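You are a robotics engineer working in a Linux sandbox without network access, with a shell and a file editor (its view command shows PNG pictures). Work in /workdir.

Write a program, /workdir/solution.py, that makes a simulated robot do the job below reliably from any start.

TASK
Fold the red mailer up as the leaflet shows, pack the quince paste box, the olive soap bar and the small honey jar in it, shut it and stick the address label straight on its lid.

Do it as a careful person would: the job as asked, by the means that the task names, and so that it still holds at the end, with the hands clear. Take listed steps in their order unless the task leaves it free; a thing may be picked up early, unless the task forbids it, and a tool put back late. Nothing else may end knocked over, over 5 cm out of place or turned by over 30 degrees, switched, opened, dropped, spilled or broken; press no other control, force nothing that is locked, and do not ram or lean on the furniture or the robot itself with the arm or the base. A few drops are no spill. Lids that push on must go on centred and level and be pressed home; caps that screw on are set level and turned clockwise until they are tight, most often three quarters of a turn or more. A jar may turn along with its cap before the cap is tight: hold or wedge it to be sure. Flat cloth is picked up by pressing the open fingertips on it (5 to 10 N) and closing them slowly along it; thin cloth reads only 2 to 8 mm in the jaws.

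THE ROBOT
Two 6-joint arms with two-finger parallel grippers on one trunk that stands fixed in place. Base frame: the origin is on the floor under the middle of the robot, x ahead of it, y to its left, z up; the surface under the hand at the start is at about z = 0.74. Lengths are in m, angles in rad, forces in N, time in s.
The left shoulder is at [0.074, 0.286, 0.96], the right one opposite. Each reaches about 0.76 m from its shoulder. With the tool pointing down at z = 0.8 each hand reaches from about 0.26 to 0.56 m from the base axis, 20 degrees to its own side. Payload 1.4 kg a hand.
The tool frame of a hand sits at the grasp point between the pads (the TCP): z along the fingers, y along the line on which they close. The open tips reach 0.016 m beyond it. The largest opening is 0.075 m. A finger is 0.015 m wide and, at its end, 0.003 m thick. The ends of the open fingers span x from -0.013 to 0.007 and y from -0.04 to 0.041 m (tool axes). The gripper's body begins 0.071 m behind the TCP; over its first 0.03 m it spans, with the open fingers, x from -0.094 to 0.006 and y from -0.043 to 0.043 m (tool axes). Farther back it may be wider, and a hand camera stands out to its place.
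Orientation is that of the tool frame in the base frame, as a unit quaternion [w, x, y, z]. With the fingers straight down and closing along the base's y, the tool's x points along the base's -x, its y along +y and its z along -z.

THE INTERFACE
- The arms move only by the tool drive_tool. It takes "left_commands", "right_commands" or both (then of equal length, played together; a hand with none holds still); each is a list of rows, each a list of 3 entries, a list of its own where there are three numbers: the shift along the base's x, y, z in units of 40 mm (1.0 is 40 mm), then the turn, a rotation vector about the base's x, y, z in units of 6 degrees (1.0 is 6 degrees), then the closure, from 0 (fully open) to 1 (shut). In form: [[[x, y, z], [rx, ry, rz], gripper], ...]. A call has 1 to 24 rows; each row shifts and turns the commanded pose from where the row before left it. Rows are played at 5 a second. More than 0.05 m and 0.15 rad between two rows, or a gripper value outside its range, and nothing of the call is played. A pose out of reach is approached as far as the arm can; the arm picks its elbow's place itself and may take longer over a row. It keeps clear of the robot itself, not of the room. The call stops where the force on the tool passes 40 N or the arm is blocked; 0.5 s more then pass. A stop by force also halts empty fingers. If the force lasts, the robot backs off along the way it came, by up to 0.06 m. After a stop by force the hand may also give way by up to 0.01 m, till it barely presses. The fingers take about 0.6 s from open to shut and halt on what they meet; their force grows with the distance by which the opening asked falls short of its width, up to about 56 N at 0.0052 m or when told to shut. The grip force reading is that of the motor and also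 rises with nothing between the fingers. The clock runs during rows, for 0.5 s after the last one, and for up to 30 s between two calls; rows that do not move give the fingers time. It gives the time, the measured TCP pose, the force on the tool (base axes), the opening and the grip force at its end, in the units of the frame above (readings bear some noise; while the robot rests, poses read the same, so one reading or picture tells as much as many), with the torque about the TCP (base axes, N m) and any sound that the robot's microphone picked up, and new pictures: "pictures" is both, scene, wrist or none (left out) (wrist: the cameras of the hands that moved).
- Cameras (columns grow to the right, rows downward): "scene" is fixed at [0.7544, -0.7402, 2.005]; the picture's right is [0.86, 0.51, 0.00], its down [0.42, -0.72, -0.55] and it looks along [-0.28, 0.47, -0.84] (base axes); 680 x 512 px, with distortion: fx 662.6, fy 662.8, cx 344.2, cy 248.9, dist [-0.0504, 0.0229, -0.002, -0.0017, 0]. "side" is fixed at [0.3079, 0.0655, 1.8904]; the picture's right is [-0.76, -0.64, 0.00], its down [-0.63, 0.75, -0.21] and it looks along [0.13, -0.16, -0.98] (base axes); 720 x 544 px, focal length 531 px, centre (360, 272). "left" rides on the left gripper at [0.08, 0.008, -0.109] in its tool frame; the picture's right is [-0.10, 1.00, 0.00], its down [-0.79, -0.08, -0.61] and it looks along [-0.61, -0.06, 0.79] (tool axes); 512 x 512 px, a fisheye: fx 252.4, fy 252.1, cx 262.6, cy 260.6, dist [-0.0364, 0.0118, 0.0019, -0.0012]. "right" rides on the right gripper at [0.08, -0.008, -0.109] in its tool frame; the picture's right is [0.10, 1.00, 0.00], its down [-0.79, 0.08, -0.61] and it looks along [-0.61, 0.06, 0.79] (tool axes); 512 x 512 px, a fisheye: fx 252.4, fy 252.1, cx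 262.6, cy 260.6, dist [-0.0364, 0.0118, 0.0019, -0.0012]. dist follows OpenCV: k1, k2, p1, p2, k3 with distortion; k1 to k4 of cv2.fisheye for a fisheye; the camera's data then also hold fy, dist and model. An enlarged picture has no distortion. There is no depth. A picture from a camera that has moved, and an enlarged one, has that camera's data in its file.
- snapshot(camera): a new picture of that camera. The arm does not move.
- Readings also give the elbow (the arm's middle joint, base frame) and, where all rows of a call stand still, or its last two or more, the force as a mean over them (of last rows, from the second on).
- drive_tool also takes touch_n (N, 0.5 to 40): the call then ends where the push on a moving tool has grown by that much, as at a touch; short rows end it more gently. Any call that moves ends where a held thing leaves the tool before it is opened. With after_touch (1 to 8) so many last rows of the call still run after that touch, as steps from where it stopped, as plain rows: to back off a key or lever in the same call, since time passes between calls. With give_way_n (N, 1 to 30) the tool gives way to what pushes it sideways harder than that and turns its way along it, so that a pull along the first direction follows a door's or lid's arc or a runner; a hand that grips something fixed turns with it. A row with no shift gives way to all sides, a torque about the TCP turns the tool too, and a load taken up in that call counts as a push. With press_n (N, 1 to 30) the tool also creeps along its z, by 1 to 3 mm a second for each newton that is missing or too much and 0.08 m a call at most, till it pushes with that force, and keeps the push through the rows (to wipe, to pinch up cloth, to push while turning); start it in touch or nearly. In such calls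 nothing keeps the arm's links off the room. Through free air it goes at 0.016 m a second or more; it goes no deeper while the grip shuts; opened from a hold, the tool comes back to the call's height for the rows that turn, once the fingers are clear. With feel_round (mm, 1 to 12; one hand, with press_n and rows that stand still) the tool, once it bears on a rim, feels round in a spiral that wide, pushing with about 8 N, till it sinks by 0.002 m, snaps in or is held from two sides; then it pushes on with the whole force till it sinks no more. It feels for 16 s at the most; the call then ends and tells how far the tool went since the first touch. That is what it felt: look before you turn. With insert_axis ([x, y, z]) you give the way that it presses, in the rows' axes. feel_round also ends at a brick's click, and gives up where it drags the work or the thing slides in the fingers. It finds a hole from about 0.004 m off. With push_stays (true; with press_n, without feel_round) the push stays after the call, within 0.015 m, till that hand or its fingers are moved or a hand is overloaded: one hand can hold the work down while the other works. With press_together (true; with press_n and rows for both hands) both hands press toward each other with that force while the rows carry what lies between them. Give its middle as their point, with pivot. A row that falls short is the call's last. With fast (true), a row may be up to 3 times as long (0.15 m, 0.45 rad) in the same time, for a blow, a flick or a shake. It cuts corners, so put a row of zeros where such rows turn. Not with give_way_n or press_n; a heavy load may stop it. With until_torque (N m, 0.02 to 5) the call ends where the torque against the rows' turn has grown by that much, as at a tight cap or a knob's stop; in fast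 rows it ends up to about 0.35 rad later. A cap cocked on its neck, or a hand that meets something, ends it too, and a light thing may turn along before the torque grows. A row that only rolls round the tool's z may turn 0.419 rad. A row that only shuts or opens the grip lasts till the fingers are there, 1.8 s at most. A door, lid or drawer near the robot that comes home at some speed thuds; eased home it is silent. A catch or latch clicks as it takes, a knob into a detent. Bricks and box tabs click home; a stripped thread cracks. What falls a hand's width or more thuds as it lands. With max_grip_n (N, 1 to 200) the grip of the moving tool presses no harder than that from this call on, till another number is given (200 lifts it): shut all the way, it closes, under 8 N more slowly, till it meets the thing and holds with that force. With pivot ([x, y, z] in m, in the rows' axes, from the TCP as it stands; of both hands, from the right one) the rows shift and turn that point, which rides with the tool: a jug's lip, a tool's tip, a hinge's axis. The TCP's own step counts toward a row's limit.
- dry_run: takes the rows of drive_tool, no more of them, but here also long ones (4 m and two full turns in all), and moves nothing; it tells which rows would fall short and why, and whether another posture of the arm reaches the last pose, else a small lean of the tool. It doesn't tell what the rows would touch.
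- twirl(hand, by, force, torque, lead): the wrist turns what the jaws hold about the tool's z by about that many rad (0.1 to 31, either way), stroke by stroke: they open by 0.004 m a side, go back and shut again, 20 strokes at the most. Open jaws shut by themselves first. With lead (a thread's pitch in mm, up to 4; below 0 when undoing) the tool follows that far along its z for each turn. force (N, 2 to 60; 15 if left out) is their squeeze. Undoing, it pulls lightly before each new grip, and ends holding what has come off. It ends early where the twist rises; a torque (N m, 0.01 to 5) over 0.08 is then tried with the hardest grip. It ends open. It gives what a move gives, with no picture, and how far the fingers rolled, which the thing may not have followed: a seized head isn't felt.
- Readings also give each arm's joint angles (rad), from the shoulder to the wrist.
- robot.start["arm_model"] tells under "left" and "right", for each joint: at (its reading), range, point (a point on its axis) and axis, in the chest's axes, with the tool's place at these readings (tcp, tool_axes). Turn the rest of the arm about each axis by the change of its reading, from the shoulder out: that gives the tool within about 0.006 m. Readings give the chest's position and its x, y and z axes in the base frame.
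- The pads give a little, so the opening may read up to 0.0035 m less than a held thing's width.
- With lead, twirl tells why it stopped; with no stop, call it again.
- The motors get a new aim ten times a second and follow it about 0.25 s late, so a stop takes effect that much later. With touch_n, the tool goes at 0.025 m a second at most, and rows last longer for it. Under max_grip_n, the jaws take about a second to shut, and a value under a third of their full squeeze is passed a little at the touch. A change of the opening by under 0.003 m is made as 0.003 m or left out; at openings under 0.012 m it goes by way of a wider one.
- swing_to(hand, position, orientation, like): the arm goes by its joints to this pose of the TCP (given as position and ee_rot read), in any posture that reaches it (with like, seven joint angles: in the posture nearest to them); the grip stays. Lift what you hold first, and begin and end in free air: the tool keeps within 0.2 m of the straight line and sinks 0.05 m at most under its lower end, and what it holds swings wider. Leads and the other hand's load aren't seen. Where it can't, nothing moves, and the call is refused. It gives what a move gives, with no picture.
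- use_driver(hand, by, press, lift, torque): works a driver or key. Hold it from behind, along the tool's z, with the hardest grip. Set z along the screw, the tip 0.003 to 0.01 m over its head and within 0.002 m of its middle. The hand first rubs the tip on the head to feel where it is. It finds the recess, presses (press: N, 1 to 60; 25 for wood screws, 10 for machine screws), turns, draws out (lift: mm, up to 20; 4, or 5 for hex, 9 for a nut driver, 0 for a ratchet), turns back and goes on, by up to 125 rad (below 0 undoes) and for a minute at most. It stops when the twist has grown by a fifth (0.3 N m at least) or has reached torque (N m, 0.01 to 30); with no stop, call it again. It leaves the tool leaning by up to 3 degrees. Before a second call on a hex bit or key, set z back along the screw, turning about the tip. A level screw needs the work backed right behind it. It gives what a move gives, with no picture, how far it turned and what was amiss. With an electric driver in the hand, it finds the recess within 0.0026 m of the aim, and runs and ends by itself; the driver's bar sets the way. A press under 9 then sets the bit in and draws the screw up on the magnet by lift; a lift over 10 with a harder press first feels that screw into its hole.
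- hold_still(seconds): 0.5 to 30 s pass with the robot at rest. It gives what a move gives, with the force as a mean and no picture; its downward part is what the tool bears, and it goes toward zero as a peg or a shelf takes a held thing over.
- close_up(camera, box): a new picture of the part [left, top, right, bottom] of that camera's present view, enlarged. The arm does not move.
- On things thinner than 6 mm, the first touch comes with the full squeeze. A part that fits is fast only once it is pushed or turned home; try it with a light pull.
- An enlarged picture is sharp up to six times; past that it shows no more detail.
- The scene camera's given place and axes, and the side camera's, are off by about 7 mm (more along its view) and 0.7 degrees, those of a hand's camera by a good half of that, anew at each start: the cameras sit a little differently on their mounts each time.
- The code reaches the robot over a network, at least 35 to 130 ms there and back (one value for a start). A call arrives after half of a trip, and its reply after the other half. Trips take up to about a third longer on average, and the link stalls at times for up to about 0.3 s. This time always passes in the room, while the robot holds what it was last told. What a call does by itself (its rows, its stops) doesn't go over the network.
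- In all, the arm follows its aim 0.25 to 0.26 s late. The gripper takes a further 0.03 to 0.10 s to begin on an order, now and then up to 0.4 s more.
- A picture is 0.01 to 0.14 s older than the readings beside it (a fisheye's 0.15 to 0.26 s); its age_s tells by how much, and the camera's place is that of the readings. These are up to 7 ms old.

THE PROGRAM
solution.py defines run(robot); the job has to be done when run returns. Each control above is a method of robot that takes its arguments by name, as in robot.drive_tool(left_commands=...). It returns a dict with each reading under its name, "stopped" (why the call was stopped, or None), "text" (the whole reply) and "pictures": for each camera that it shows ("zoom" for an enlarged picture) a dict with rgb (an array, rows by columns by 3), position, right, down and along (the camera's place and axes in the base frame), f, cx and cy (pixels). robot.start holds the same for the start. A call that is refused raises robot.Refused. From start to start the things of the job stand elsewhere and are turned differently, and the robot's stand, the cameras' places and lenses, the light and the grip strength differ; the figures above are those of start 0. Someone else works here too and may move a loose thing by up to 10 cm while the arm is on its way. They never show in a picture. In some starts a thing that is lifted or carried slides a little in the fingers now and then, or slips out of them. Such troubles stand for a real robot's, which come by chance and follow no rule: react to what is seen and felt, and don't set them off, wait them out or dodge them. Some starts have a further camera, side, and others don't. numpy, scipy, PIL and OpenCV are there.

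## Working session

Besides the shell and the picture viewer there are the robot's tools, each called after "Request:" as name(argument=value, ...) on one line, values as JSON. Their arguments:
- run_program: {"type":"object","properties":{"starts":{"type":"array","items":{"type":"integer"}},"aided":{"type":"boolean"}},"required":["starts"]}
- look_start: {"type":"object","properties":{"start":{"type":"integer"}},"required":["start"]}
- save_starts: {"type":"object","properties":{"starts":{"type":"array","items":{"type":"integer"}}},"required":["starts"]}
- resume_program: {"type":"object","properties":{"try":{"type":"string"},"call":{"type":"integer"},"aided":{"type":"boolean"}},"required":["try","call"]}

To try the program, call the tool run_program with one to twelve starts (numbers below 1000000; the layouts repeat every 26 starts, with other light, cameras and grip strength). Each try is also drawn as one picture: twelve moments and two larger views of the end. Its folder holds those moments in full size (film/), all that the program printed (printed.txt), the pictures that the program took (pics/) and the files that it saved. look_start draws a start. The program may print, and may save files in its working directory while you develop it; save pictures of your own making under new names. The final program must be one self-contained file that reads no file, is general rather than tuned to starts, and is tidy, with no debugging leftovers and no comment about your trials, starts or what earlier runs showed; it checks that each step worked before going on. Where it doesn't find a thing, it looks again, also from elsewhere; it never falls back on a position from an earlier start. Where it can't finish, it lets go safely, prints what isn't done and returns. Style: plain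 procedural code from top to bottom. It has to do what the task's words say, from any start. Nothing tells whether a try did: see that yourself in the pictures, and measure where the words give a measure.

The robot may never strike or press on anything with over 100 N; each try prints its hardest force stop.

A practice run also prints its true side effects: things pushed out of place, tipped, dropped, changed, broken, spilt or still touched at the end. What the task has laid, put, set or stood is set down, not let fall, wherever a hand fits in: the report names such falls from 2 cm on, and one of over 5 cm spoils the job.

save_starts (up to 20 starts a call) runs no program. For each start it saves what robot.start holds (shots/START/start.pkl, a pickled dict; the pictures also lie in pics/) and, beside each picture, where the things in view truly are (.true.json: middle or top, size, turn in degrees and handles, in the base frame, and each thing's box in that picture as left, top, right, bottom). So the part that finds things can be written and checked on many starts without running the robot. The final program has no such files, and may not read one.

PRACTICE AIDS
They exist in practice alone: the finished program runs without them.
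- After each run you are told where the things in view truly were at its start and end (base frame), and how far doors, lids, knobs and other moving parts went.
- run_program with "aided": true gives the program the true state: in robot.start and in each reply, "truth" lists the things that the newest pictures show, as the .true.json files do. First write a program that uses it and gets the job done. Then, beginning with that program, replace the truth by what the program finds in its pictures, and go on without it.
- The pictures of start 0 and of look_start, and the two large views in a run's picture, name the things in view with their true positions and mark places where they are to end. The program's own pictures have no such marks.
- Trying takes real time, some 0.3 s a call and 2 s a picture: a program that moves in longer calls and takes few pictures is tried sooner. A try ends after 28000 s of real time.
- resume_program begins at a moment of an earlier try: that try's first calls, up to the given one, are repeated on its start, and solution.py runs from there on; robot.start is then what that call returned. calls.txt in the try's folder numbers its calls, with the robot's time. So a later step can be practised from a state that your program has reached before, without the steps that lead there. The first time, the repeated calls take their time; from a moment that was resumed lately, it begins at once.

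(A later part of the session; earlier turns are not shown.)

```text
truly, at the start (base frame, m): red mailer middle [0.38, -0.051, 0.741], turned -84.0 degrees; quince paste box middle [0.555, 0.309, 0.749], turned 170.0 degrees; red mailer inside top [0.384, -0.051, 0.743], turned -84.0 degrees; olive soap bar middle [0.338, 0.341, 0.749], turned 68.0 degrees; small honey jar middle [0.404, -0.472, 0.759], turned -104.0 degrees; address label middle [0.532, -0.446, 0.815], turned -114.0 degrees; red mailer right front ear middle [0.301, -0.182, 0.741], turned to -0.0 degrees (shut 90.0, open 0.0); red mailer front wall middle [0.288, -0.06, 0.741], turned to 0.0 degrees (shut 90.0, open 0.0); red mailer right outer wall middle [0.393, -0.18, 0.741], turned to 0.0 degrees (shut 90.0, open 0.0); red mailer right wall top middle [0.397, -0.215, 0.741], turned to 0.0 degrees (shut 90.0, open 0.0); red mailer right inner wall middle [0.4, -0.249, 0.741], turned to 0.0 degrees (shut 90.0, open 0.0); red mailer right back ear middle [0.484, -0.163, 0.741], turned to 0.0 degrees (shut 90.0, open 0.0); red mailer back wall middle [0.473, -0.041, 0.741], turned to -0.0 degrees (shut 90.0, open 0.0); red mailer left front ear middle [0.276, 0.062, 0.741], turned to -0.0 degrees (shut 90.0, open 0.0); red mailer left outer wall middle [0.367, 0.078, 0.741], turned to 0.0 degrees (shut 90.0, open 0.0); red mailer left inner wall middle [0.36, 0.147, 0.741], turned to 0.0 degrees (shut 90.0, open 0.0)
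truly, at the end (base frame, m): red mailer middle [0.431, 0.018, 0.741], turned -89.0 degrees; quince paste box middle [0.435, 0.062, 0.752], turned -179.0 degrees; red mailer inside top [0.435, 0.018, 0.743], turned -89.0 degrees; olive soap bar middle [0.413, -0.009, 0.752], turned -88.0 degrees; small honey jar middle [0.465, -0.023, 0.762], turned -78.0 degrees; address label middle [0.432, 0.017, 0.804], turned -88.0 degrees; red mailer left wall top middle [0.429, 0.113, 0.804], turned to 93.7 degrees (shut 90.0, open 0.0); red mailer left front ear middle [0.394, 0.112, 0.772], turned to 89.6 degrees (shut 90.0, open 0.0); red mailer left outer wall middle [0.429, 0.117, 0.773], turned to 89.6 degrees (shut 90.0, open 0.0); red mailer left lid wing middle [0.43, 0.105, 0.779], turned to 89.0 degrees (shut 90.0, open 0.0); red mailer left inner wall middle [0.429, 0.109, 0.773], turned to 85.6 degrees (shut 90.0, open 0.0); red mailer left back ear middle [0.462, 0.114, 0.771], turned to 89.6 degrees (shut 90.0, open 0.0); red mailer right wall top middle [0.433, -0.077, 0.804], turned to 94.2 degrees (shut 90.0, open 0.0); red mailer right front ear middle [0.399, -0.078, 0.772], turned to 89.5 degrees (shut 90.0, open 0.0); red mailer right outer wall middle [0.433, -0.08, 0.773], turned to 89.6 degrees (shut 90.0, open 0.0); red mailer right inner wall middle [0.433, -0.073, 0.773], turned to 85.2 degrees (shut 90.0, open 0.0)
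truly, parts that move: red mailer right front ear turns from 90 (shut) to 0 (open) degrees: -0 at the start, -70.4 to 161.9 on the way, 89.5 at the end; red mailer front wall turns from 90 (shut) to 0 (open) degrees: 0 at the start, 0 to 160.3 on the way, 89.4 at the end; red mailer right outer wall turns from 90 (shut) to 0 (open) degrees: 0 at the start, 0 to 90.4 on the way, 89.6 at the end; red mailer right wall top turns from 90 (shut) to 0 (open) degrees: 0 at the start, -0.6 to 99.4 on the way, 94.2 at the end; red mailer right inner wall turns from 90 (shut) to 0 (open) degrees: 0 at the start, 0 to 99 on the way, 85.2 at the end; red mailer right back ear turns from 90 (shut) to 0 (open) degrees: 0 at the start, -76.1 to 153.1 on the way, 89.6 at the end; red mailer back wall turns from 90 (shut) to 0 (open) degrees: -0 at the start, -0.1 to 160.4 on the way, 90.7 at the end; red mailer left front ear turns from 90 (shut) to 0 (open) degrees: -0 at the start, -76 to 165 on the way, 89.6 at the end
The mailer is folded, packed, shut and labelled.

start 5233: the program ran to its end; ended at 1522 s after 935 calls; force stops 0; side effects: none; picture: runs/120_start5233/film.png
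truly, at the start (base frame, m): red mailer middle [0.542, -0.159, 0.741], turned 87.0 degrees; quince paste box middle [0.308, 0.205, 0.749], turned -162.0 degrees; red mailer inside top [0.538, -0.158, 0.743], turned 87.0 degrees; olive soap bar middle [0.444, 0.292, 0.749], turned -176.0 degrees; small honey jar middle [0.346, -0.325, 0.759], turned -85.0 degrees; address label middle [0.515, -0.49, 0.815], turned -86.0 degrees; red mailer left lid wing middle [0.351, -0.258, 0.741], turned to 0.0 degrees (shut 90.0, open 0.0); red mailer lid middle [0.358, -0.148, 0.741], turned to -0.0 degrees (shut 90.0, open 0.0); red mailer left back ear middle [0.444, -0.275, 0.741], turned to 0.0 degrees (shut 90.0, open 0.0); red mailer back wall middle [0.449, -0.153, 0.741], turned to -0.0 degrees (shut 90.0, open 0.0); red mailer tuck flap middle [0.271, -0.142, 0.741], turned to -0.0 degrees (shut 90.0, open 0.0); red mailer right lid wing middle [0.364, -0.037, 0.741], turned to 0.0 degrees (shut 90.0, open 0.0); red mailer left outer wall middle [0.535, -0.288, 0.741], turned to 0.0 degrees (shut 90.0, open 0.0); red mailer left wall top middle [0.533, -0.323, 0.741], turned to 0.0 degrees (shut 90.0, open 0.0); red mailer right back ear middle [0.458, -0.031, 0.741], turned to 0.0 degrees (shut 90.0, open 0.0); red mailer left inner wall middle [0.531, -0.357, 0.741], turned to 0.0 degrees (shut 90.0, open 0.0)
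truly, at the end (base frame, m): red mailer middle [0.427, 0.013, 0.741], turned -58.0 degrees; quince paste box middle [0.405, 0.051, 0.752], turned -151.0 degrees; olive soap bar middle [0.423, -0.014, 0.752], turned 121.0 degrees; small honey jar middle [0.48, -0.004, 0.762], turned -76.0 degrees; address label middle [0.424, 0.011, 0.804], turned -57.0 degrees; red mailer left wall top middle [0.376, 0.094, 0.804], turned to 94.1 degrees (shut 90.0, open 0.0); red mailer left back ear middle [0.405, 0.112, 0.771], turned to 89.6 degrees (shut 90.0, open 0.0); red mailer left outer wall middle [0.375, 0.097, 0.773], turned to 89.6 degrees (shut 90.0, open 0.0); red mailer left lid wing middle [0.381, 0.088, 0.779], turned to 89.0 degrees (shut 90.0, open 0.0); red mailer left inner wall middle [0.378, 0.091, 0.773], turned to 85.3 degrees (shut 90.0, open 0.0); red mailer left front ear middle [0.347, 0.076, 0.772], turned to 89.7 degrees (shut 90.0, open 0.0); red mailer right front ear middle [0.449, -0.086, 0.772], turned to 89.5 degrees (shut 90.0, open 0.0); red mailer right wall top middle [0.478, -0.067, 0.804], turned to 92.5 degrees (shut 90.0, open 0.0); red mailer right outer wall middle [0.48, -0.07, 0.773], turned to 89.6 degrees (shut 90.0, open 0.0); red mailer right lid wing middle [0.474, -0.06, 0.779], turned to 89.0 degrees (shut 90.0, open 0.0); red mailer right inner wall middle [0.476, -0.064, 0.773], turned to 86.8 degrees (shut 90.0, open 0.0)
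truly, parts that move: red mailer left lid wing turns from 90 (shut) to 0 (open) degrees: 0 at the start, -1.4 to 130.4 on the way, 89 at the end; red mailer lid turns from 90 (shut) to 0 (open) degrees: -0 at the start, -20.3 to 91.5 on the way, 91.5 at the end; red mailer left back ear turns from 90 (shut) to 0 (open) degrees: 0 at the start, -78.4 to 150.6 on the way, 89.6 at the end; red mailer back wall turns from 90 (shut) to 0 (open) degrees: -0 at the start, -0.2 to 161.1 on the way, 90.7 at the end; red mailer tuck flap turns from 90 (shut) to 0 (open) degrees: -0 at the start, -0 to 115.3 on the way, 88.1 at the end; red mailer right lid wing turns from 90 (shut) to 0 (open) degrees: 0 at the start, 0 to 130.3 on the way, 89 at the end; red mailer left outer wall turns from 90 (shut) to 0 (open) degrees: 0 at the start, 0 to 90.4 on the way, 89.6 at the end; red mailer left wall top turns from 90 (shut) to 0 (open) degrees: 0 at the start, -0.5 to 99.4 on the way, 94.1 at the end
The mailer is folded, packed, shut and labelled.

start 5236: the program ran to its end; ended at 1639 s after 966 calls; force stops 0; side effects: none; picture: runs/120_start5236/film.png
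truly, at the start (base frame, m): red mailer middle [0.536, -0.037, 0.741], turned 135.0 degrees; quince paste box middle [0.523, 0.334, 0.749], turned 30.0 degrees; red mailer inside top [0.534, -0.04, 0.743], turned 135.0 degrees; olive soap bar middle [0.349, 0.268, 0.749], turned 70.0 degrees; small honey jar middle [0.338, -0.325, 0.759], turned -6.0 degrees; address label middle [0.462, -0.442, 0.815], turned -67.0 degrees; red mailer tuck flap middle [0.344, -0.23, 0.741], turned to -0.0 degrees (shut 90.0, open 0.0); red mailer lid middle [0.406, -0.168, 0.741], turned to -0.0 degrees (shut 90.0, open 0.0); red mailer right lid wing middle [0.327, -0.09, 0.741], turned to 0.0 degrees (shut 90.0, open 0.0); red mailer right inner wall middle [0.396, 0.103, 0.741], turned to 0.0 degrees (shut 90.0, open 0.0); red mailer left lid wing middle [0.483, -0.247, 0.741], turned to 0.0 degrees (shut 90.0, open 0.0); red mailer right wall top middle [0.42, 0.079, 0.741], turned to 0.0 degrees (shut 90.0, open 0.0); red mailer back wall middle [0.471, -0.103, 0.741], turned to -0.0 degrees (shut 90.0, open 0.0); red mailer right outer wall middle [0.445, 0.055, 0.741], turned to 0.0 degrees (shut 90.0, open 0.0); red mailer right back ear middle [0.385, -0.016, 0.741], turned to 0.0 degrees (shut 90.0, open 0.0); red mailer left back ear middle [0.558, -0.189, 0.741], turned to 0.0 degrees (shut 90.0, open 0.0)
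truly, at the end (base frame, m): red mailer middle [0.424, 0.008, 0.741], turned -59.0 degrees; quince paste box middle [0.4, 0.046, 0.752], turned 31.0 degrees; red mailer inside top [0.427, 0.01, 0.743], turned -59.0 degrees; olive soap bar middle [0.421, -0.024, 0.752], turned 121.0 degrees; small honey jar middle [0.477, -0.007, 0.762], turned 0.0 degrees; address label middle [0.423, 0.004, 0.804], turned -58.0 degrees; red mailer left wall top middle [0.374, 0.089, 0.804], turned to 94.1 degrees (shut 90.0, open 0.0); red mailer left back ear middle [0.403, 0.107, 0.771], turned to 89.6 degrees (shut 90.0, open 0.0); red mailer left outer wall middle [0.373, 0.092, 0.773], turned to 89.6 degrees (shut 90.0, open 0.0); label feeder middle [0.499, -0.426, 0.777], turned -67.0 degrees; red mailer left lid wing middle [0.379, 0.083, 0.779], turned to 89.0 degrees (shut 90.0, open 0.0); red mailer left inner wall middle [0.376, 0.086, 0.773], turned to 85.3 degrees (shut 90.0, open 0.0); red mailer left front ear middle [0.345, 0.071, 0.772], turned to 89.8 degrees (shut 90.0, open 0.0); red mailer right wall top middle [0.473, -0.073, 0.804], turned to 92.3 degrees (shut 90.0, open 0.0); red mailer right outer wall middle [0.475, -0.076, 0.773], turned to 89.6 degrees (shut 90.0, open 0.0); red mailer right lid wing middle [0.469, -0.066, 0.779], turned to 89.0 degrees (shut 90.0, open 0.0)
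truly, parts that move: red mailer tuck flap turns from 90 (shut) to 0 (open) degrees: -0 at the start, -0 to 107.4 on the way, 88.1 at the end; red mailer lid turns from 90 (shut) to 0 (open) degrees: -0 at the start, -20.2 to 91.5 on the way, 91.5 at the end; red mailer right lid wing turns from 90 (shut) to 0 (open) degrees: 0 at the start, -0.2 to 130.8 on the way, 89 at the end; red mailer right inner wall turns from 90 (shut) to 0 (open) degrees: 0 at the start, 0 to 109.6 on the way, 87 at the end; red mailer left lid wing turns from 90 (shut) to 0 (open) degrees: 0 at the start, -1.7 to 129.2 on the way, 89 at the end; red mailer right wall top turns from 90 (shut) to 0 (open) degrees: 0 at the start, -1.4 to 99.4 on the way, 92.3 at the end; red mailer back wall turns from 90 (shut) to 0 (open) degrees: -0 at the start, -0.5 to 161 on the way, 90.7 at the end; red mailer right outer wall turns from 90 (shut) to 0 (open) degrees: 0 at the start, -0.1 to 90.4 on the way, 89.6 at the end
The mailer is folded, packed, shut and labelled.

start 5237: the program ran to its end; ended at 1707 s after 1043 calls; force stops 1, the hardest at 40 N; side effects: none; picture: runs/120_start5237/film.png
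truly, at the start (base frame, m): red mailer middle [0.368, -0.014, 0.741], turned 132.0 degrees; quince paste box middle [0.593, 0.25, 0.749], turned -162.0 degrees; red mailer inside top [0.365, -0.017, 0.743], turned 132.0 degrees; olive soap bar middle [0.313, 0.327, 0.749], turned 32.0 degrees; small honey jar middle [0.545, -0.261, 0.759], turned -147.0 degrees; address label middle [0.344, -0.366, 0.815], turned -111.0 degrees; red mailer left lid wing middle [0.304, -0.22, 0.741], turned to 0.0 degrees (shut 90.0, open 0.0); red mailer right front ear middle [0.354, 0.138, 0.741], turned to -0.0 degrees (shut 90.0, open 0.0); red mailer lid middle [0.231, -0.138, 0.741], turned to -0.0 degrees (shut 90.0, open 0.0); red mailer right wall top middle [0.258, 0.108, 0.741], turned to 0.0 degrees (shut 90.0, open 0.0); red mailer right inner wall middle [0.235, 0.134, 0.741], turned to 0.0 degrees (shut 90.0, open 0.0); red mailer right outer wall middle [0.281, 0.082, 0.741], turned to 0.0 degrees (shut 90.0, open 0.0); red mailer left back ear middle [0.382, -0.167, 0.741], turned to 0.0 degrees (shut 90.0, open 0.0); red mailer back wall middle [0.299, -0.077, 0.741], turned to -0.0 degrees (shut 90.0, open 0.0); red mailer tuck flap middle [0.166, -0.196, 0.741], turned to -0.0 degrees (shut 90.0, open 0.0); red mailer right back ear middle [0.218, 0.015, 0.741], turned to 0.0 degrees (shut 90.0, open 0.0)
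truly, at the end (base frame, m): red mailer middle [0.434, 0.018, 0.741], turned -87.0 degrees; quince paste box middle [0.435, 0.062, 0.752], turned -178.0 degrees; red mailer inside top [0.438, 0.018, 0.743], turned -87.0 degrees; olive soap bar middle [0.418, -0.01, 0.752], turned -87.0 degrees; small honey jar middle [0.465, -0.025, 0.762], turned 114.0 degrees; address label middle [0.431, 0.016, 0.804], turned -88.0 degrees; label feeder middle [0.382, -0.381, 0.777], turned -111.0 degrees; red mailer left wall top middle [0.43, 0.113, 0.804], turned to 94.1 degrees (shut 90.0, open 0.0); red mailer left front ear middle [0.395, 0.111, 0.772], turned to 89.6 degrees (shut 90.0, open 0.0); red mailer left outer wall middle [0.429, 0.116, 0.773], turned to 89.6 degrees (shut 90.0, open 0.0); red mailer left lid wing middle [0.431, 0.105, 0.779], turned to 89.0 degrees (shut 90.0, open 0.0); red mailer left inner wall middle [0.43, 0.109, 0.773], turned to 85.2 degrees (shut 90.0, open 0.0); red mailer left back ear middle [0.463, 0.114, 0.771], turned to 89.6 degrees (shut 90.0, open 0.0); red mailer right wall top middle [0.439, -0.078, 0.805], turned to 89.5 degrees (shut 90.0, open 0.0); red mailer right front ear middle [0.405, -0.079, 0.772], turned to 89.5 degrees (shut 90.0, open 0.0); red mailer right outer wall middle [0.439, -0.081, 0.773], turned to 89.6 degrees (shut 90.0, open 0.0)
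truly, parts that move: red mailer left lid wing turns from 90 (shut) to 0 (open) degrees: 0 at the start, -0.8 to 130.6 on the way, 89 at the end; red mailer right front ear turns from 90 (shut) to 0 (open) degrees: -0 at the start, -74.4 to 161.2 on the way, 89.5 at the end; red mailer lid turns from 90 (shut) to 0 (open) degrees: -0 at the start, -20.7 to 91.5 on the way, 91.5 at the end; red mailer right wall top turns from 90 (shut) to 0 (open) degrees: 0 at the start, -0.3 to 99.5 on the way, 89.5 at the end; red mailer right inner wall turns from 90 (shut) to 0 (open) degrees: 0 at the start, 0 to 109.6 on the way, 89.9 at the end; red mailer right outer wall turns from 90 (shut) to 0 (open) degrees: 0 at the start, -0.3 to 90.4 on the way, 89.6 at the end; red mailer left back ear turns from 90 (shut) to 0 (open) degrees: 0 at the start, -78.7 to 151.9 on the way, 89.6 at the end; red mailer back wall turns from 90 (shut) to 0 (open) degrees: -0 at the start, -0.1 to 161.2 on the way, 90.7 at the end
The mailer is folded, packed, shut and labelled.
```

```bash
cd /workdir; ls; ls runs | tail -30; wc -l src/*; cmp solution.py dev/prog.py && echo same
```

```text
build.py
dev
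geo.py
ov.py
pics
runs
shots
solution.py
src
start0
116_start5206
117_start5206
118_start5204
118_start5206
118_start5210
118_start5211
119_start5212
119_start5213
119_start5214
119_start5215
119_start5216
119_start5217
119_start5218
119_start5219
119_start5220
119_start5221
119_start5222
119_start5223
120_start5224
120_start5225
120_start5226
120_start5227
120_start5228
120_start5229
120_start5230
120_start5231
120_start5232
120_start5233
120_start5236
120_start5237
   425 src/a_core.py
   378 src/b_vision.py
   141 src/c_flat.py
   246 src/d_goods.py
   537 src/e_fold.py
   208 src/f_shut.py
   179 src/g_label.py
    97 src/h_run.py
  2211 total
same
```

```bash
cd /workdir; cat src/a_core.py
```

```text
"""Folds the red mailer, packs the three goods in it, shuts it and sticks the address label on its lid.

The arms are first calibrated on the flat blank. Each step is then checked by fitting a model of the mailer's panels
to the hand cameras' pictures, and is repeated if it has not worked. S holds what is known of the arms and the work.
"""
import re
from itertools import product

import cv2
import numpy as np
from scipy.ndimage import map_coordinates
from scipy.optimize import least_squares
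from scipy.spatial.transform import Rotation

HANDS = ('left', 'right')
OTHER = dict(left='right', right='left')
OUT = dict(left=-1, right=1)
TABLE = 0.74
MM = 1e-3
X, Y, Z = np.eye(3)
S = {}


class Trouble(Exception):
    """The job cannot go on."""


class Balked(Exception):
    """A step did not go as planned and has to be begun again."""


# ---------------------------------------------------------------- geometry

def vec(*parts):
    return np.array(parts, float)


def unit(v):
    return np.asarray(v, float) / np.linalg.norm(v)


def cross(a, b):
    return np.stack([a[..., 1] * b[..., 2] - a[..., 2] * b[..., 1],
                     a[..., 2] * b[..., 0] - a[..., 0] * b[..., 2],
                     a[..., 0] * b[..., 1] - a[..., 1] * b[..., 0]], -1)


def turn(v):
    """Rotation matrix of a rotation vector."""
    return cv2.Rodrigues(np.asarray(v, float))[0]


def turn_of(R):
    return Rotation.from_matrix(R).as_rotvec()


def about(axis, degrees):
    return turn(np.asarray(axis, float) * np.radians(degrees))


def nearest_rotation(M):
    u, _, vt = np.linalg.svd(M)
    return u @ vt


def wrap(degrees, period=360.0):
    return (degrees + period / 2) % period - period / 2


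def heading(degrees):
    return vec(np.cos(np.radians(degrees)), np.sin(np.radians(degrees)))


def bearing(v):
    return np.degrees(np.arctan2(v[1], v[0]))


def tool_axes(along, closing):
    """Tool orientation with the fingers along one direction, closing along another."""
    z = unit(along)
    y = unit(closing - z * (z @ closing))
    return np.column_stack([cross(y, z), y, z])


def down(yaw=0.0, lean=0.0, roll=0.0):
    """Fingers down, the back of the hand toward yaw; lean swings the tips that way, roll to its left."""
    return about(Z, yaw) @ about(X, roll) @ about(Y, -lean) @ np.diag([-1.0, 1.0, -1.0])


# ---------------------------------------------------------------- arm model

JOINTS = [0, 1, 3, 4, 5, 6]
LEAST_ELBOW = np.radians(22)
STIFFNESS = vec(80, 80, 80, 10, 10, 10)
BACKLASH = vec(2.1, 1.4, 0.8, 1.6, 2.1, 4.1) * 1e-3
SAG = vec(0, 3.5, 0, 9.0, 9.0, 0) * 1e-3
# A joint trails its order by its friction and is off it by a bias; both grow with the torque of the hand's weight.
FRICTION = np.array([(5.5, 2, 9, 15.5, 12.5, 14.5), (0, 5.8, 3, 0, 12, 0)]) * 1e-3
BIAS = np.array([(1, 5.5, -4.3, 1.5, 0.5, 0), (0, -2.2, 0, 0, -9, 0)]) * 1e-3
# An arm's errors are its joints' offsets, its foot's turn and shift, and its camera's shift and turn.
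USUAL_ERRORS = np.r_[np.zeros(6), 0, -0.02, 0, 0, 0, -0.003, np.zeros(6)]
ERROR_SPREAD = np.repeat([0.008, 0.04, 0.009, 0.006, 0.004, 0.005], 3)


def new_arm(start, hand):
    model, chest = start['arm_model'][hand], np.array(start['chest position'])
    axes = np.array(model['axis'])[JOINTS]
    low, high = np.array(model['range'])[JOINTS].T
    low[2] = max(low[2], LEAST_ELBOW)
    arm = dict(hand=hand, at=np.array(model['at'])[JOINTS], low=low, high=high,
               points=np.array(model['point'])[JOINTS] + chest,
               axes=axes / np.linalg.norm(axes, axis=1)[:, None],
               tcp=np.array(model['tcp']) + chest, R=nearest_rotation(np.array(model['tool_axes']).T),
               errors=USUAL_ERRORS, way=np.zeros(6), trim=np.zeros(6), grip=0.0, push=np.zeros(3), twist=np.zeros(3))
    arm['aim'] = np.array(start[hand + '_joint angles'])[JOINTS]
    arm['sent'] = arm['aim'].copy()
    arm['goal'] = true_chain(arm, arm['aim'])[:2]
    return arm


def chain(arm, q):
    """Tool pose, joint points and joint axes of the ideal arm."""
    R, t = np.eye(3), np.zeros(3)
    points, axes = np.empty((6, 3)), np.empty((6, 3))
    for i in range(6):
        points[i], axes[i] = R @ arm['points'][i] + t, R @ arm['axes'][i]
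        R = R @ turn(arm['axes'][i] * (q[i] - arm['at'][i]))
        t = points[i] - R @ arm['points'][i]
    return R @ arm['tcp'] + t, R @ arm['R'], points, axes


def weight_torques(p, R, points, axes):
    return (axes * cross(p + R @ vec(-0.044, 0, -0.1) - points, -9.0 * Z)).sum(1)


def true_chain(arm, q, way=None, errors=None):
    """The same for the real arm, with its joint offsets, backlash, sag and mounting error."""
    errors = arm['errors'] if errors is None else errors
    way = arm['way'] if way is None else way
    p, R, points, axes = chain(arm, q + errors[:6] - BACKLASH * way + SAG * weight_torques(*chain(arm, q)))
    B, foot = turn(errors[6:9]), arm['points'][0]
    shift = foot + errors[9:12] - B @ foot
    return B @ p + shift, B @ R, points @ B.T + shift, axes @ B.T


def solve_joints(arm, p, R, seed=None):
    """Joint readings at which the real tool has this pose, and by how far it is missed."""
    q = (arm['aim'] if seed is None else seed).copy()
    for _ in range(30):
        at, axes_now, points, axes = true_chain(arm, q)
        miss = np.r_[p - at, 0.1 * turn_of(R @ axes_now.T)]
        if np.linalg.norm(miss) < 1e-4:
            break
        J = np.vstack([cross(axes, at - points).T, 0.1 * axes.T])
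        free = np.ones(6, bool)
        for _ in range(2):
            step = free * (J.T @ np.linalg.solve((J * free) @ J.T + 2e-5 * np.eye(6), miss))
            free &= ~(((q <= arm['low'] + 0.0301) & (step < 0)) | ((q >= arm['high'] - 0.0301) & (step > 0)))
        moved = np.clip(q + step * min(1.0, 0.4 / (np.abs(step).max() + 1e-9)), arm['low'] + 0.03, arm['high'] - 0.03)
        if np.abs(moved - q).max() < 1e-4:
            break
        q = moved
    return q, np.linalg.norm(miss)


def joints(hand):
    return np.array(S['reading'][hand + '_joint angles'])[JOINTS]


def pose(hand):
    """Where the tool really is."""
    return true_chain(S[hand], joints(hand))[:2]


def aimed(hand):
    """Where the tool was last told to be."""
    return S[hand]['goal']


def width(hand):
    return S['reading'][hand + '_gripper_width']


# ---------------------------------------------------------------- moving

TIP = vec(-0.002, 0, 0.014)
EYE = vec(0.08, 0, -0.109)
TRUNK = 0.211, 0.934


def order(arm, goal, push, twist):
    """Motor order that brings the tool to a pose against the joints' friction and adds a push and twist there."""
    q = solve_joints(arm, *goal)[0]
    way = np.clip(arm['way'] + (q - arm['aim']) / 0.004, -1, 1)
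    arm['trim'] = arm['trim'] * np.exp(-np.abs(q - arm['aim']) / 0.1 - np.abs(way - arm['way']))
    q = q + BACKLASH * (way - arm['way'])
    arm.update(aim=q, way=way, goal=goal, push=push, twist=twist)
    p, R, points, axes = true_chain(arm, q)
    load = weight_torques(p, R, points, axes)
    lag = way * (FRICTION[0] + FRICTION[1] * np.abs(load)) + BIAS[0] + BIAS[1] * load
    wanted = q + lag + arm['trim'] + (cross(axes, p - points) @ push + axes @ twist) / STIFFNESS
    return np.clip(wanted, arm['low'] + 0.002, arm['high'] - 0.002)


def take_note(reply):
    S['reading'] = reply
    S['clicks'] += sum(line.count('click') for line in reply['text'].split('\n') if line.startswith('heard'))


def send(orders, grips, carrying=False, **options):
    """Plays joint orders of one or both arms as rows of drive_tool."""
    aims, rows = {hand: [] for hand in orders}, {hand: [] for hand in orders}
    for i in range(len(next(iter(orders.values())))):
        parts = 1
        for hand in orders:
            p0, R0 = chain(S[hand], S[hand]['sent'])[:2]
            p1, R1 = chain(S[hand], orders[hand][i])[:2]
            size = max(np.linalg.norm(p1 - p0) / 0.046, np.linalg.norm(turn_of(R1 @ R0.T)) / 0.14,
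                       np.abs(orders[hand][i] - S[hand]['sent'])[:3].max() / 0.18)
            parts = max(parts, int(np.ceil(size)))
        for hand in orders:
            p0, R0 = chain(S[hand], S[hand]['sent'])[:2]
            for q in np.linspace(S[hand]['sent'], orders[hand][i], parts + 1)[1:]:
                p1, R1 = chain(S[hand], q)[:2]
                aims[hand].append(q)
                rows[hand].append([((p1 - p0) / 0.04).tolist(), (np.degrees(turn_of(R1 @ R0.T)) / 6).tolist(),
                                   float(np.clip(grips[hand][i], 0, 1))])
                p0, R0 = p1, R1
            S[hand]['sent'], S[hand]['grip'] = orders[hand][i], grips[hand][i]
    count = len(next(iter(rows.values())))
    for i in range(0, count, 24):
        extra = {key: value for key, value in options.items() if key != 'pictures' or i + 24 >= count}
        take_note(S['robot'].drive_tool(**{hand + '_commands': rows[hand][i:i + 24] for hand in rows}, **extra))
        stop = S['reading']['stopped'] or ''
        short = [hand for hand in orders if hand + ' hand out of reach' in S['reading']['text']]
        if 'left the tool' in stop and not carrying:
            row = re.search(r'row (\d+)', stop)
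            done = min(i + (int(row[1]) if row else 24), count - 1)
            orders = {hand: aims[hand][done:] if hand in aims else [S[hand]['sent']] * (count - done) for hand in HANDS}
            grips = {hand: [r[2] for r in rows[hand][done:]] if hand in rows else [S[hand]['grip']] * (count - done)
                     for hand in HANDS}
            for hand in HANDS:
                take_up_pose(hand)
            return send(orders, grips, **options)
        if stop or short:
            for hand in HANDS if stop else short:
                take_up_pose(hand)
                S[hand].update(aim=joints(hand), goal=pose(hand), way=np.zeros(6), trim=np.zeros(6), push=0 * Z, twist=0 * Z)
            raise Balked('the arm was held up')


def take_up_pose(hand):
    """After a stop or a row that fell short: makes the measured pose the commanded one, so that this is known again."""
    now, S[hand]['sent'] = S['reading'], joints(hand)
    try:
        take_note(S['robot'].swing_to(hand=hand, position=now[hand + '_position'], orientation=now[hand + '_ee_rot'],
                                      like=now[hand + '_joint angles']))
    except S['robot'].Refused:
        pass


def way_point(p=None, R=None, grip=None, push=None, at=TIP, twist=None):
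    """Brings the point at (tool axes) to p and pushes with it; what is left out stays as it is."""
    return dict(p=p, R=R, grip=grip, push=push, at=at, twist=twist)


def off_the_body(arm, p, R, at, push, twist):
    """The attitude R, tilted about the point p as far as it takes to keep the hand's camera off the robot's trunk.

    The order for a push lies beyond the pose, and it too has to stay clear."""
    for _ in range(2):
        camera = R @ (EYE - at)
        if p[2] + camera[2] < TRUNK[1] and camera[2] > 0.04 and p[0] + camera[0] < TRUNK[0] + 0.03:
            tool, axes = chain(arm, order(dict(arm), (p - R @ at, R), push, twist))[:2]
            nearest = min(p[0] + camera[0], (tool + axes @ EYE)[0] + 0.02)
            R = turn(Y * max(0, TRUNK[0] - nearest) / camera[2]) @ R
    return R


def follow(paths, speed=0.12, rest=1, late=False, **options):
    """Moves one or both tools in step through their way points, in straight lines."""
    orders, grips = {hand: [] for hand in paths}, {hand: [] for hand in paths}
    for i in range(max(len(path) for path in paths.values())):
        legs, count = {}, 1
        for hand, path in paths.items():
            if i >= len(path):
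                continue
            arm, at = S[hand], path[i]['at']
            p, R = arm['goal']
            a = dict(p=p + R @ at, R=R, grip=(grips[hand] or [arm['grip']])[-1], push=arm['push'], twist=arm['twist'])
            b = {**a, **{key: value for key, value in path[i].items() if value is not None}}
            if path[i]['push'] is not None and path[i]['twist'] is None:
                b['twist'] = cross(b['R'] @ at, b['push'])
            legs[hand] = a, b, turn_of(b['R'] @ R.T)
            size = max(np.linalg.norm(b['p'] - a['p']), 0.25 * np.linalg.norm(legs[hand][2]))
            count = max(count, int(np.ceil(max(size / (0.2 * speed), np.linalg.norm(b['push'] - a['push']) / 6) - 0.01)))
        for t in np.arange(1, count + 1) / count:
            for hand in paths:
                if hand not in legs:
                    orders[hand].append((orders[hand] or [S[hand]['sent']])[-1])
                    grips[hand].append((grips[hand] or [S[hand]['grip']])[-1])
                    continue
                a, b, spin = legs[hand]
                now = {key: a[key] + t * (b[key] - a[key]) for key in ('p', 'grip', 'push', 'twist')}
                R = off_the_body(S[hand], now['p'], turn(t * spin) @ a['R'], b['at'], now['push'], now['twist'])
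                orders[hand].append(order(S[hand], (now['p'] - R @ b['at'], R), now['push'], now['twist']))
                grips[hand].append(now['grip'])
    for hand in paths:
        orders[hand] += orders[hand][-1:] * rest
        grips[hand] += grips[hand][-1:] * rest
        if late:
            grips[hand] = [S[hand]['grip']] + grips[hand][:-2] + grips[hand][-1:]
    return send(orders, grips, **options)


def move(hand, p=None, R=None, grip=None, push=None, at=TIP, **options):
    return follow({hand: [way_point(p, R, grip, push, at)]}, **options)


def settle(*hands, within=0.001, tries=3):
    """Takes out what friction has left of the error, in free air."""
    for _ in range(tries):
        orders = {}
        for hand in hands:
            arm = S[hand]
            if np.linalg.norm(pose(hand)[0] - aimed(hand)[0]) < within:
                continue
            error = arm['aim'] - joints(hand)
            back = (np.abs(error) > 0.0025) & (error * arm['way'] < 0)
            arm['trim'] = np.where(back, 0.0, arm['trim'] + error * (error * arm['way'] >= 0))
            arm['way'] = np.where(back, np.sign(error), arm['way'])
            arm['trim'] -= back * 0.002 * arm['way']
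            arm['aim'] = solve_joints(arm, *arm['goal'])[0]
            orders[hand] = [order(arm, arm['goal'], arm['push'], arm['twist'])] * 2
        if not orders:
            return
        send(orders, {hand: [S[hand]['grip']] * 2 for hand in orders})


def come_to_rest(hand):
    """Waits till the arm has stopped swinging."""
    for _ in range(8):
        before = joints(hand)
        take_note(S['robot'].hold_still(seconds=0.5))
        if np.abs(joints(hand) - before).max() < 0.0035:
            return


def tip(hand, at=TIP):
    p, R = pose(hand)
    return p + R @ at


def closure(opening):
    return 1 - opening / 75.0


def corner(lean):
    """The lowest point of the fingertips when the hand leans by so much."""
    return vec(np.interp(lean, [-4, 4], [-0.009, 0.006]), 0, 0.014)


def azimuth(hand, p):
    return bearing(p - S[hand]['points'][0])


def distance(hand, p):
    return np.linalg.norm((p - S[hand]['points'][0])[:2])


def reach(hand, p, R, at=TIP, slack=0.001):
    """Joint readings for this pose, or None."""
    seed = vec(np.radians(azimuth(hand, p)) * S[hand]['axes'][0][2], 0.5, 1.4, 1.2, 1.57, 0)
    q, miss = solve_joints(S[hand], p - R @ at, R, seed)
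    return q if miss < slack else None


def margin(hand, p, R, at=TIP):
    """Degrees that the tightest joint has left in this pose; below 0 where the arm cannot or may not go there."""
    q = reach(hand, p, R, at)
    camera = p + R @ (EYE - at)
    if q is None or (camera[0] < TRUNK[0] and camera[2] < TRUNK[1]):
        return -1.0
    return np.degrees(np.minimum(q - S[hand]['low'], S[hand]['high'] - q).min())


def balls(hand, q):
    """Hand and forearm as spheres: centres and radii."""
    p, R, points, _ = true_chain(S[hand], q)
    on_tool = np.array([(-44, 0, -90), (-25, 0, -40), (-2, 0, 6), (80, 0, -115), (-64, 65, -45), (-64, -65, -45)]) * MM
    centres = np.vstack([p + on_tool @ R.T, points[3:], np.linspace(points[3], points[2], 6)[1:]])
    return centres, vec(30, 18, 5, 28, 10, 10, 62, 47, 50, 30, 30, 30, 30, 45) * MM


def clearance(hand, q, other=None):
    """Gap between the two arms."""
    a, radii_a = balls(hand, q)
    b, radii_b = balls(OTHER[hand], S[OTHER[hand]]['aim'] if other is None else other)
    return (np.linalg.norm(a[:, None] - b, axis=2) - radii_a[:, None] - radii_b).min()


def route(hand, point):
    """Way points to a way point, with the wrist turning the way that its joints allow."""
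    arm, at = S[hand], point['at']
    q = reach(hand, point['p'], point['R'], at, 0.02)
    if q is None:
        raise Balked('a pose is out of reach')
    p, R = aimed(hand)
    p = p + R @ at
    count = int(np.abs(q - arm['aim']).max() / 0.4) + 1
    return [way_point(p + t * (point['p'] - p), true_chain(arm, arm['aim'] + t * (q - arm['aim']))[1] if t < 1 else point['R'],
                      point['grip'], 0 * Z, at) for t in np.arange(1, count + 1) / count]


def go_to(points, rest=0, **options):
    """Moves one or both hands through free air."""
    follow({hand: route(hand, point) for hand, point in points.items()}, speed=0.22, rest=rest, **options)


def travel(hand, p, R, grip=None, at=TIP, **options):
    go_to({hand: way_point(p, R, grip, at=at)}, **options)


def stow(*hands):
    go_to({hand: way_point(vec(0.33, -0.3 * OUT[hand], 0.92), down(0)) for hand in hands})
```

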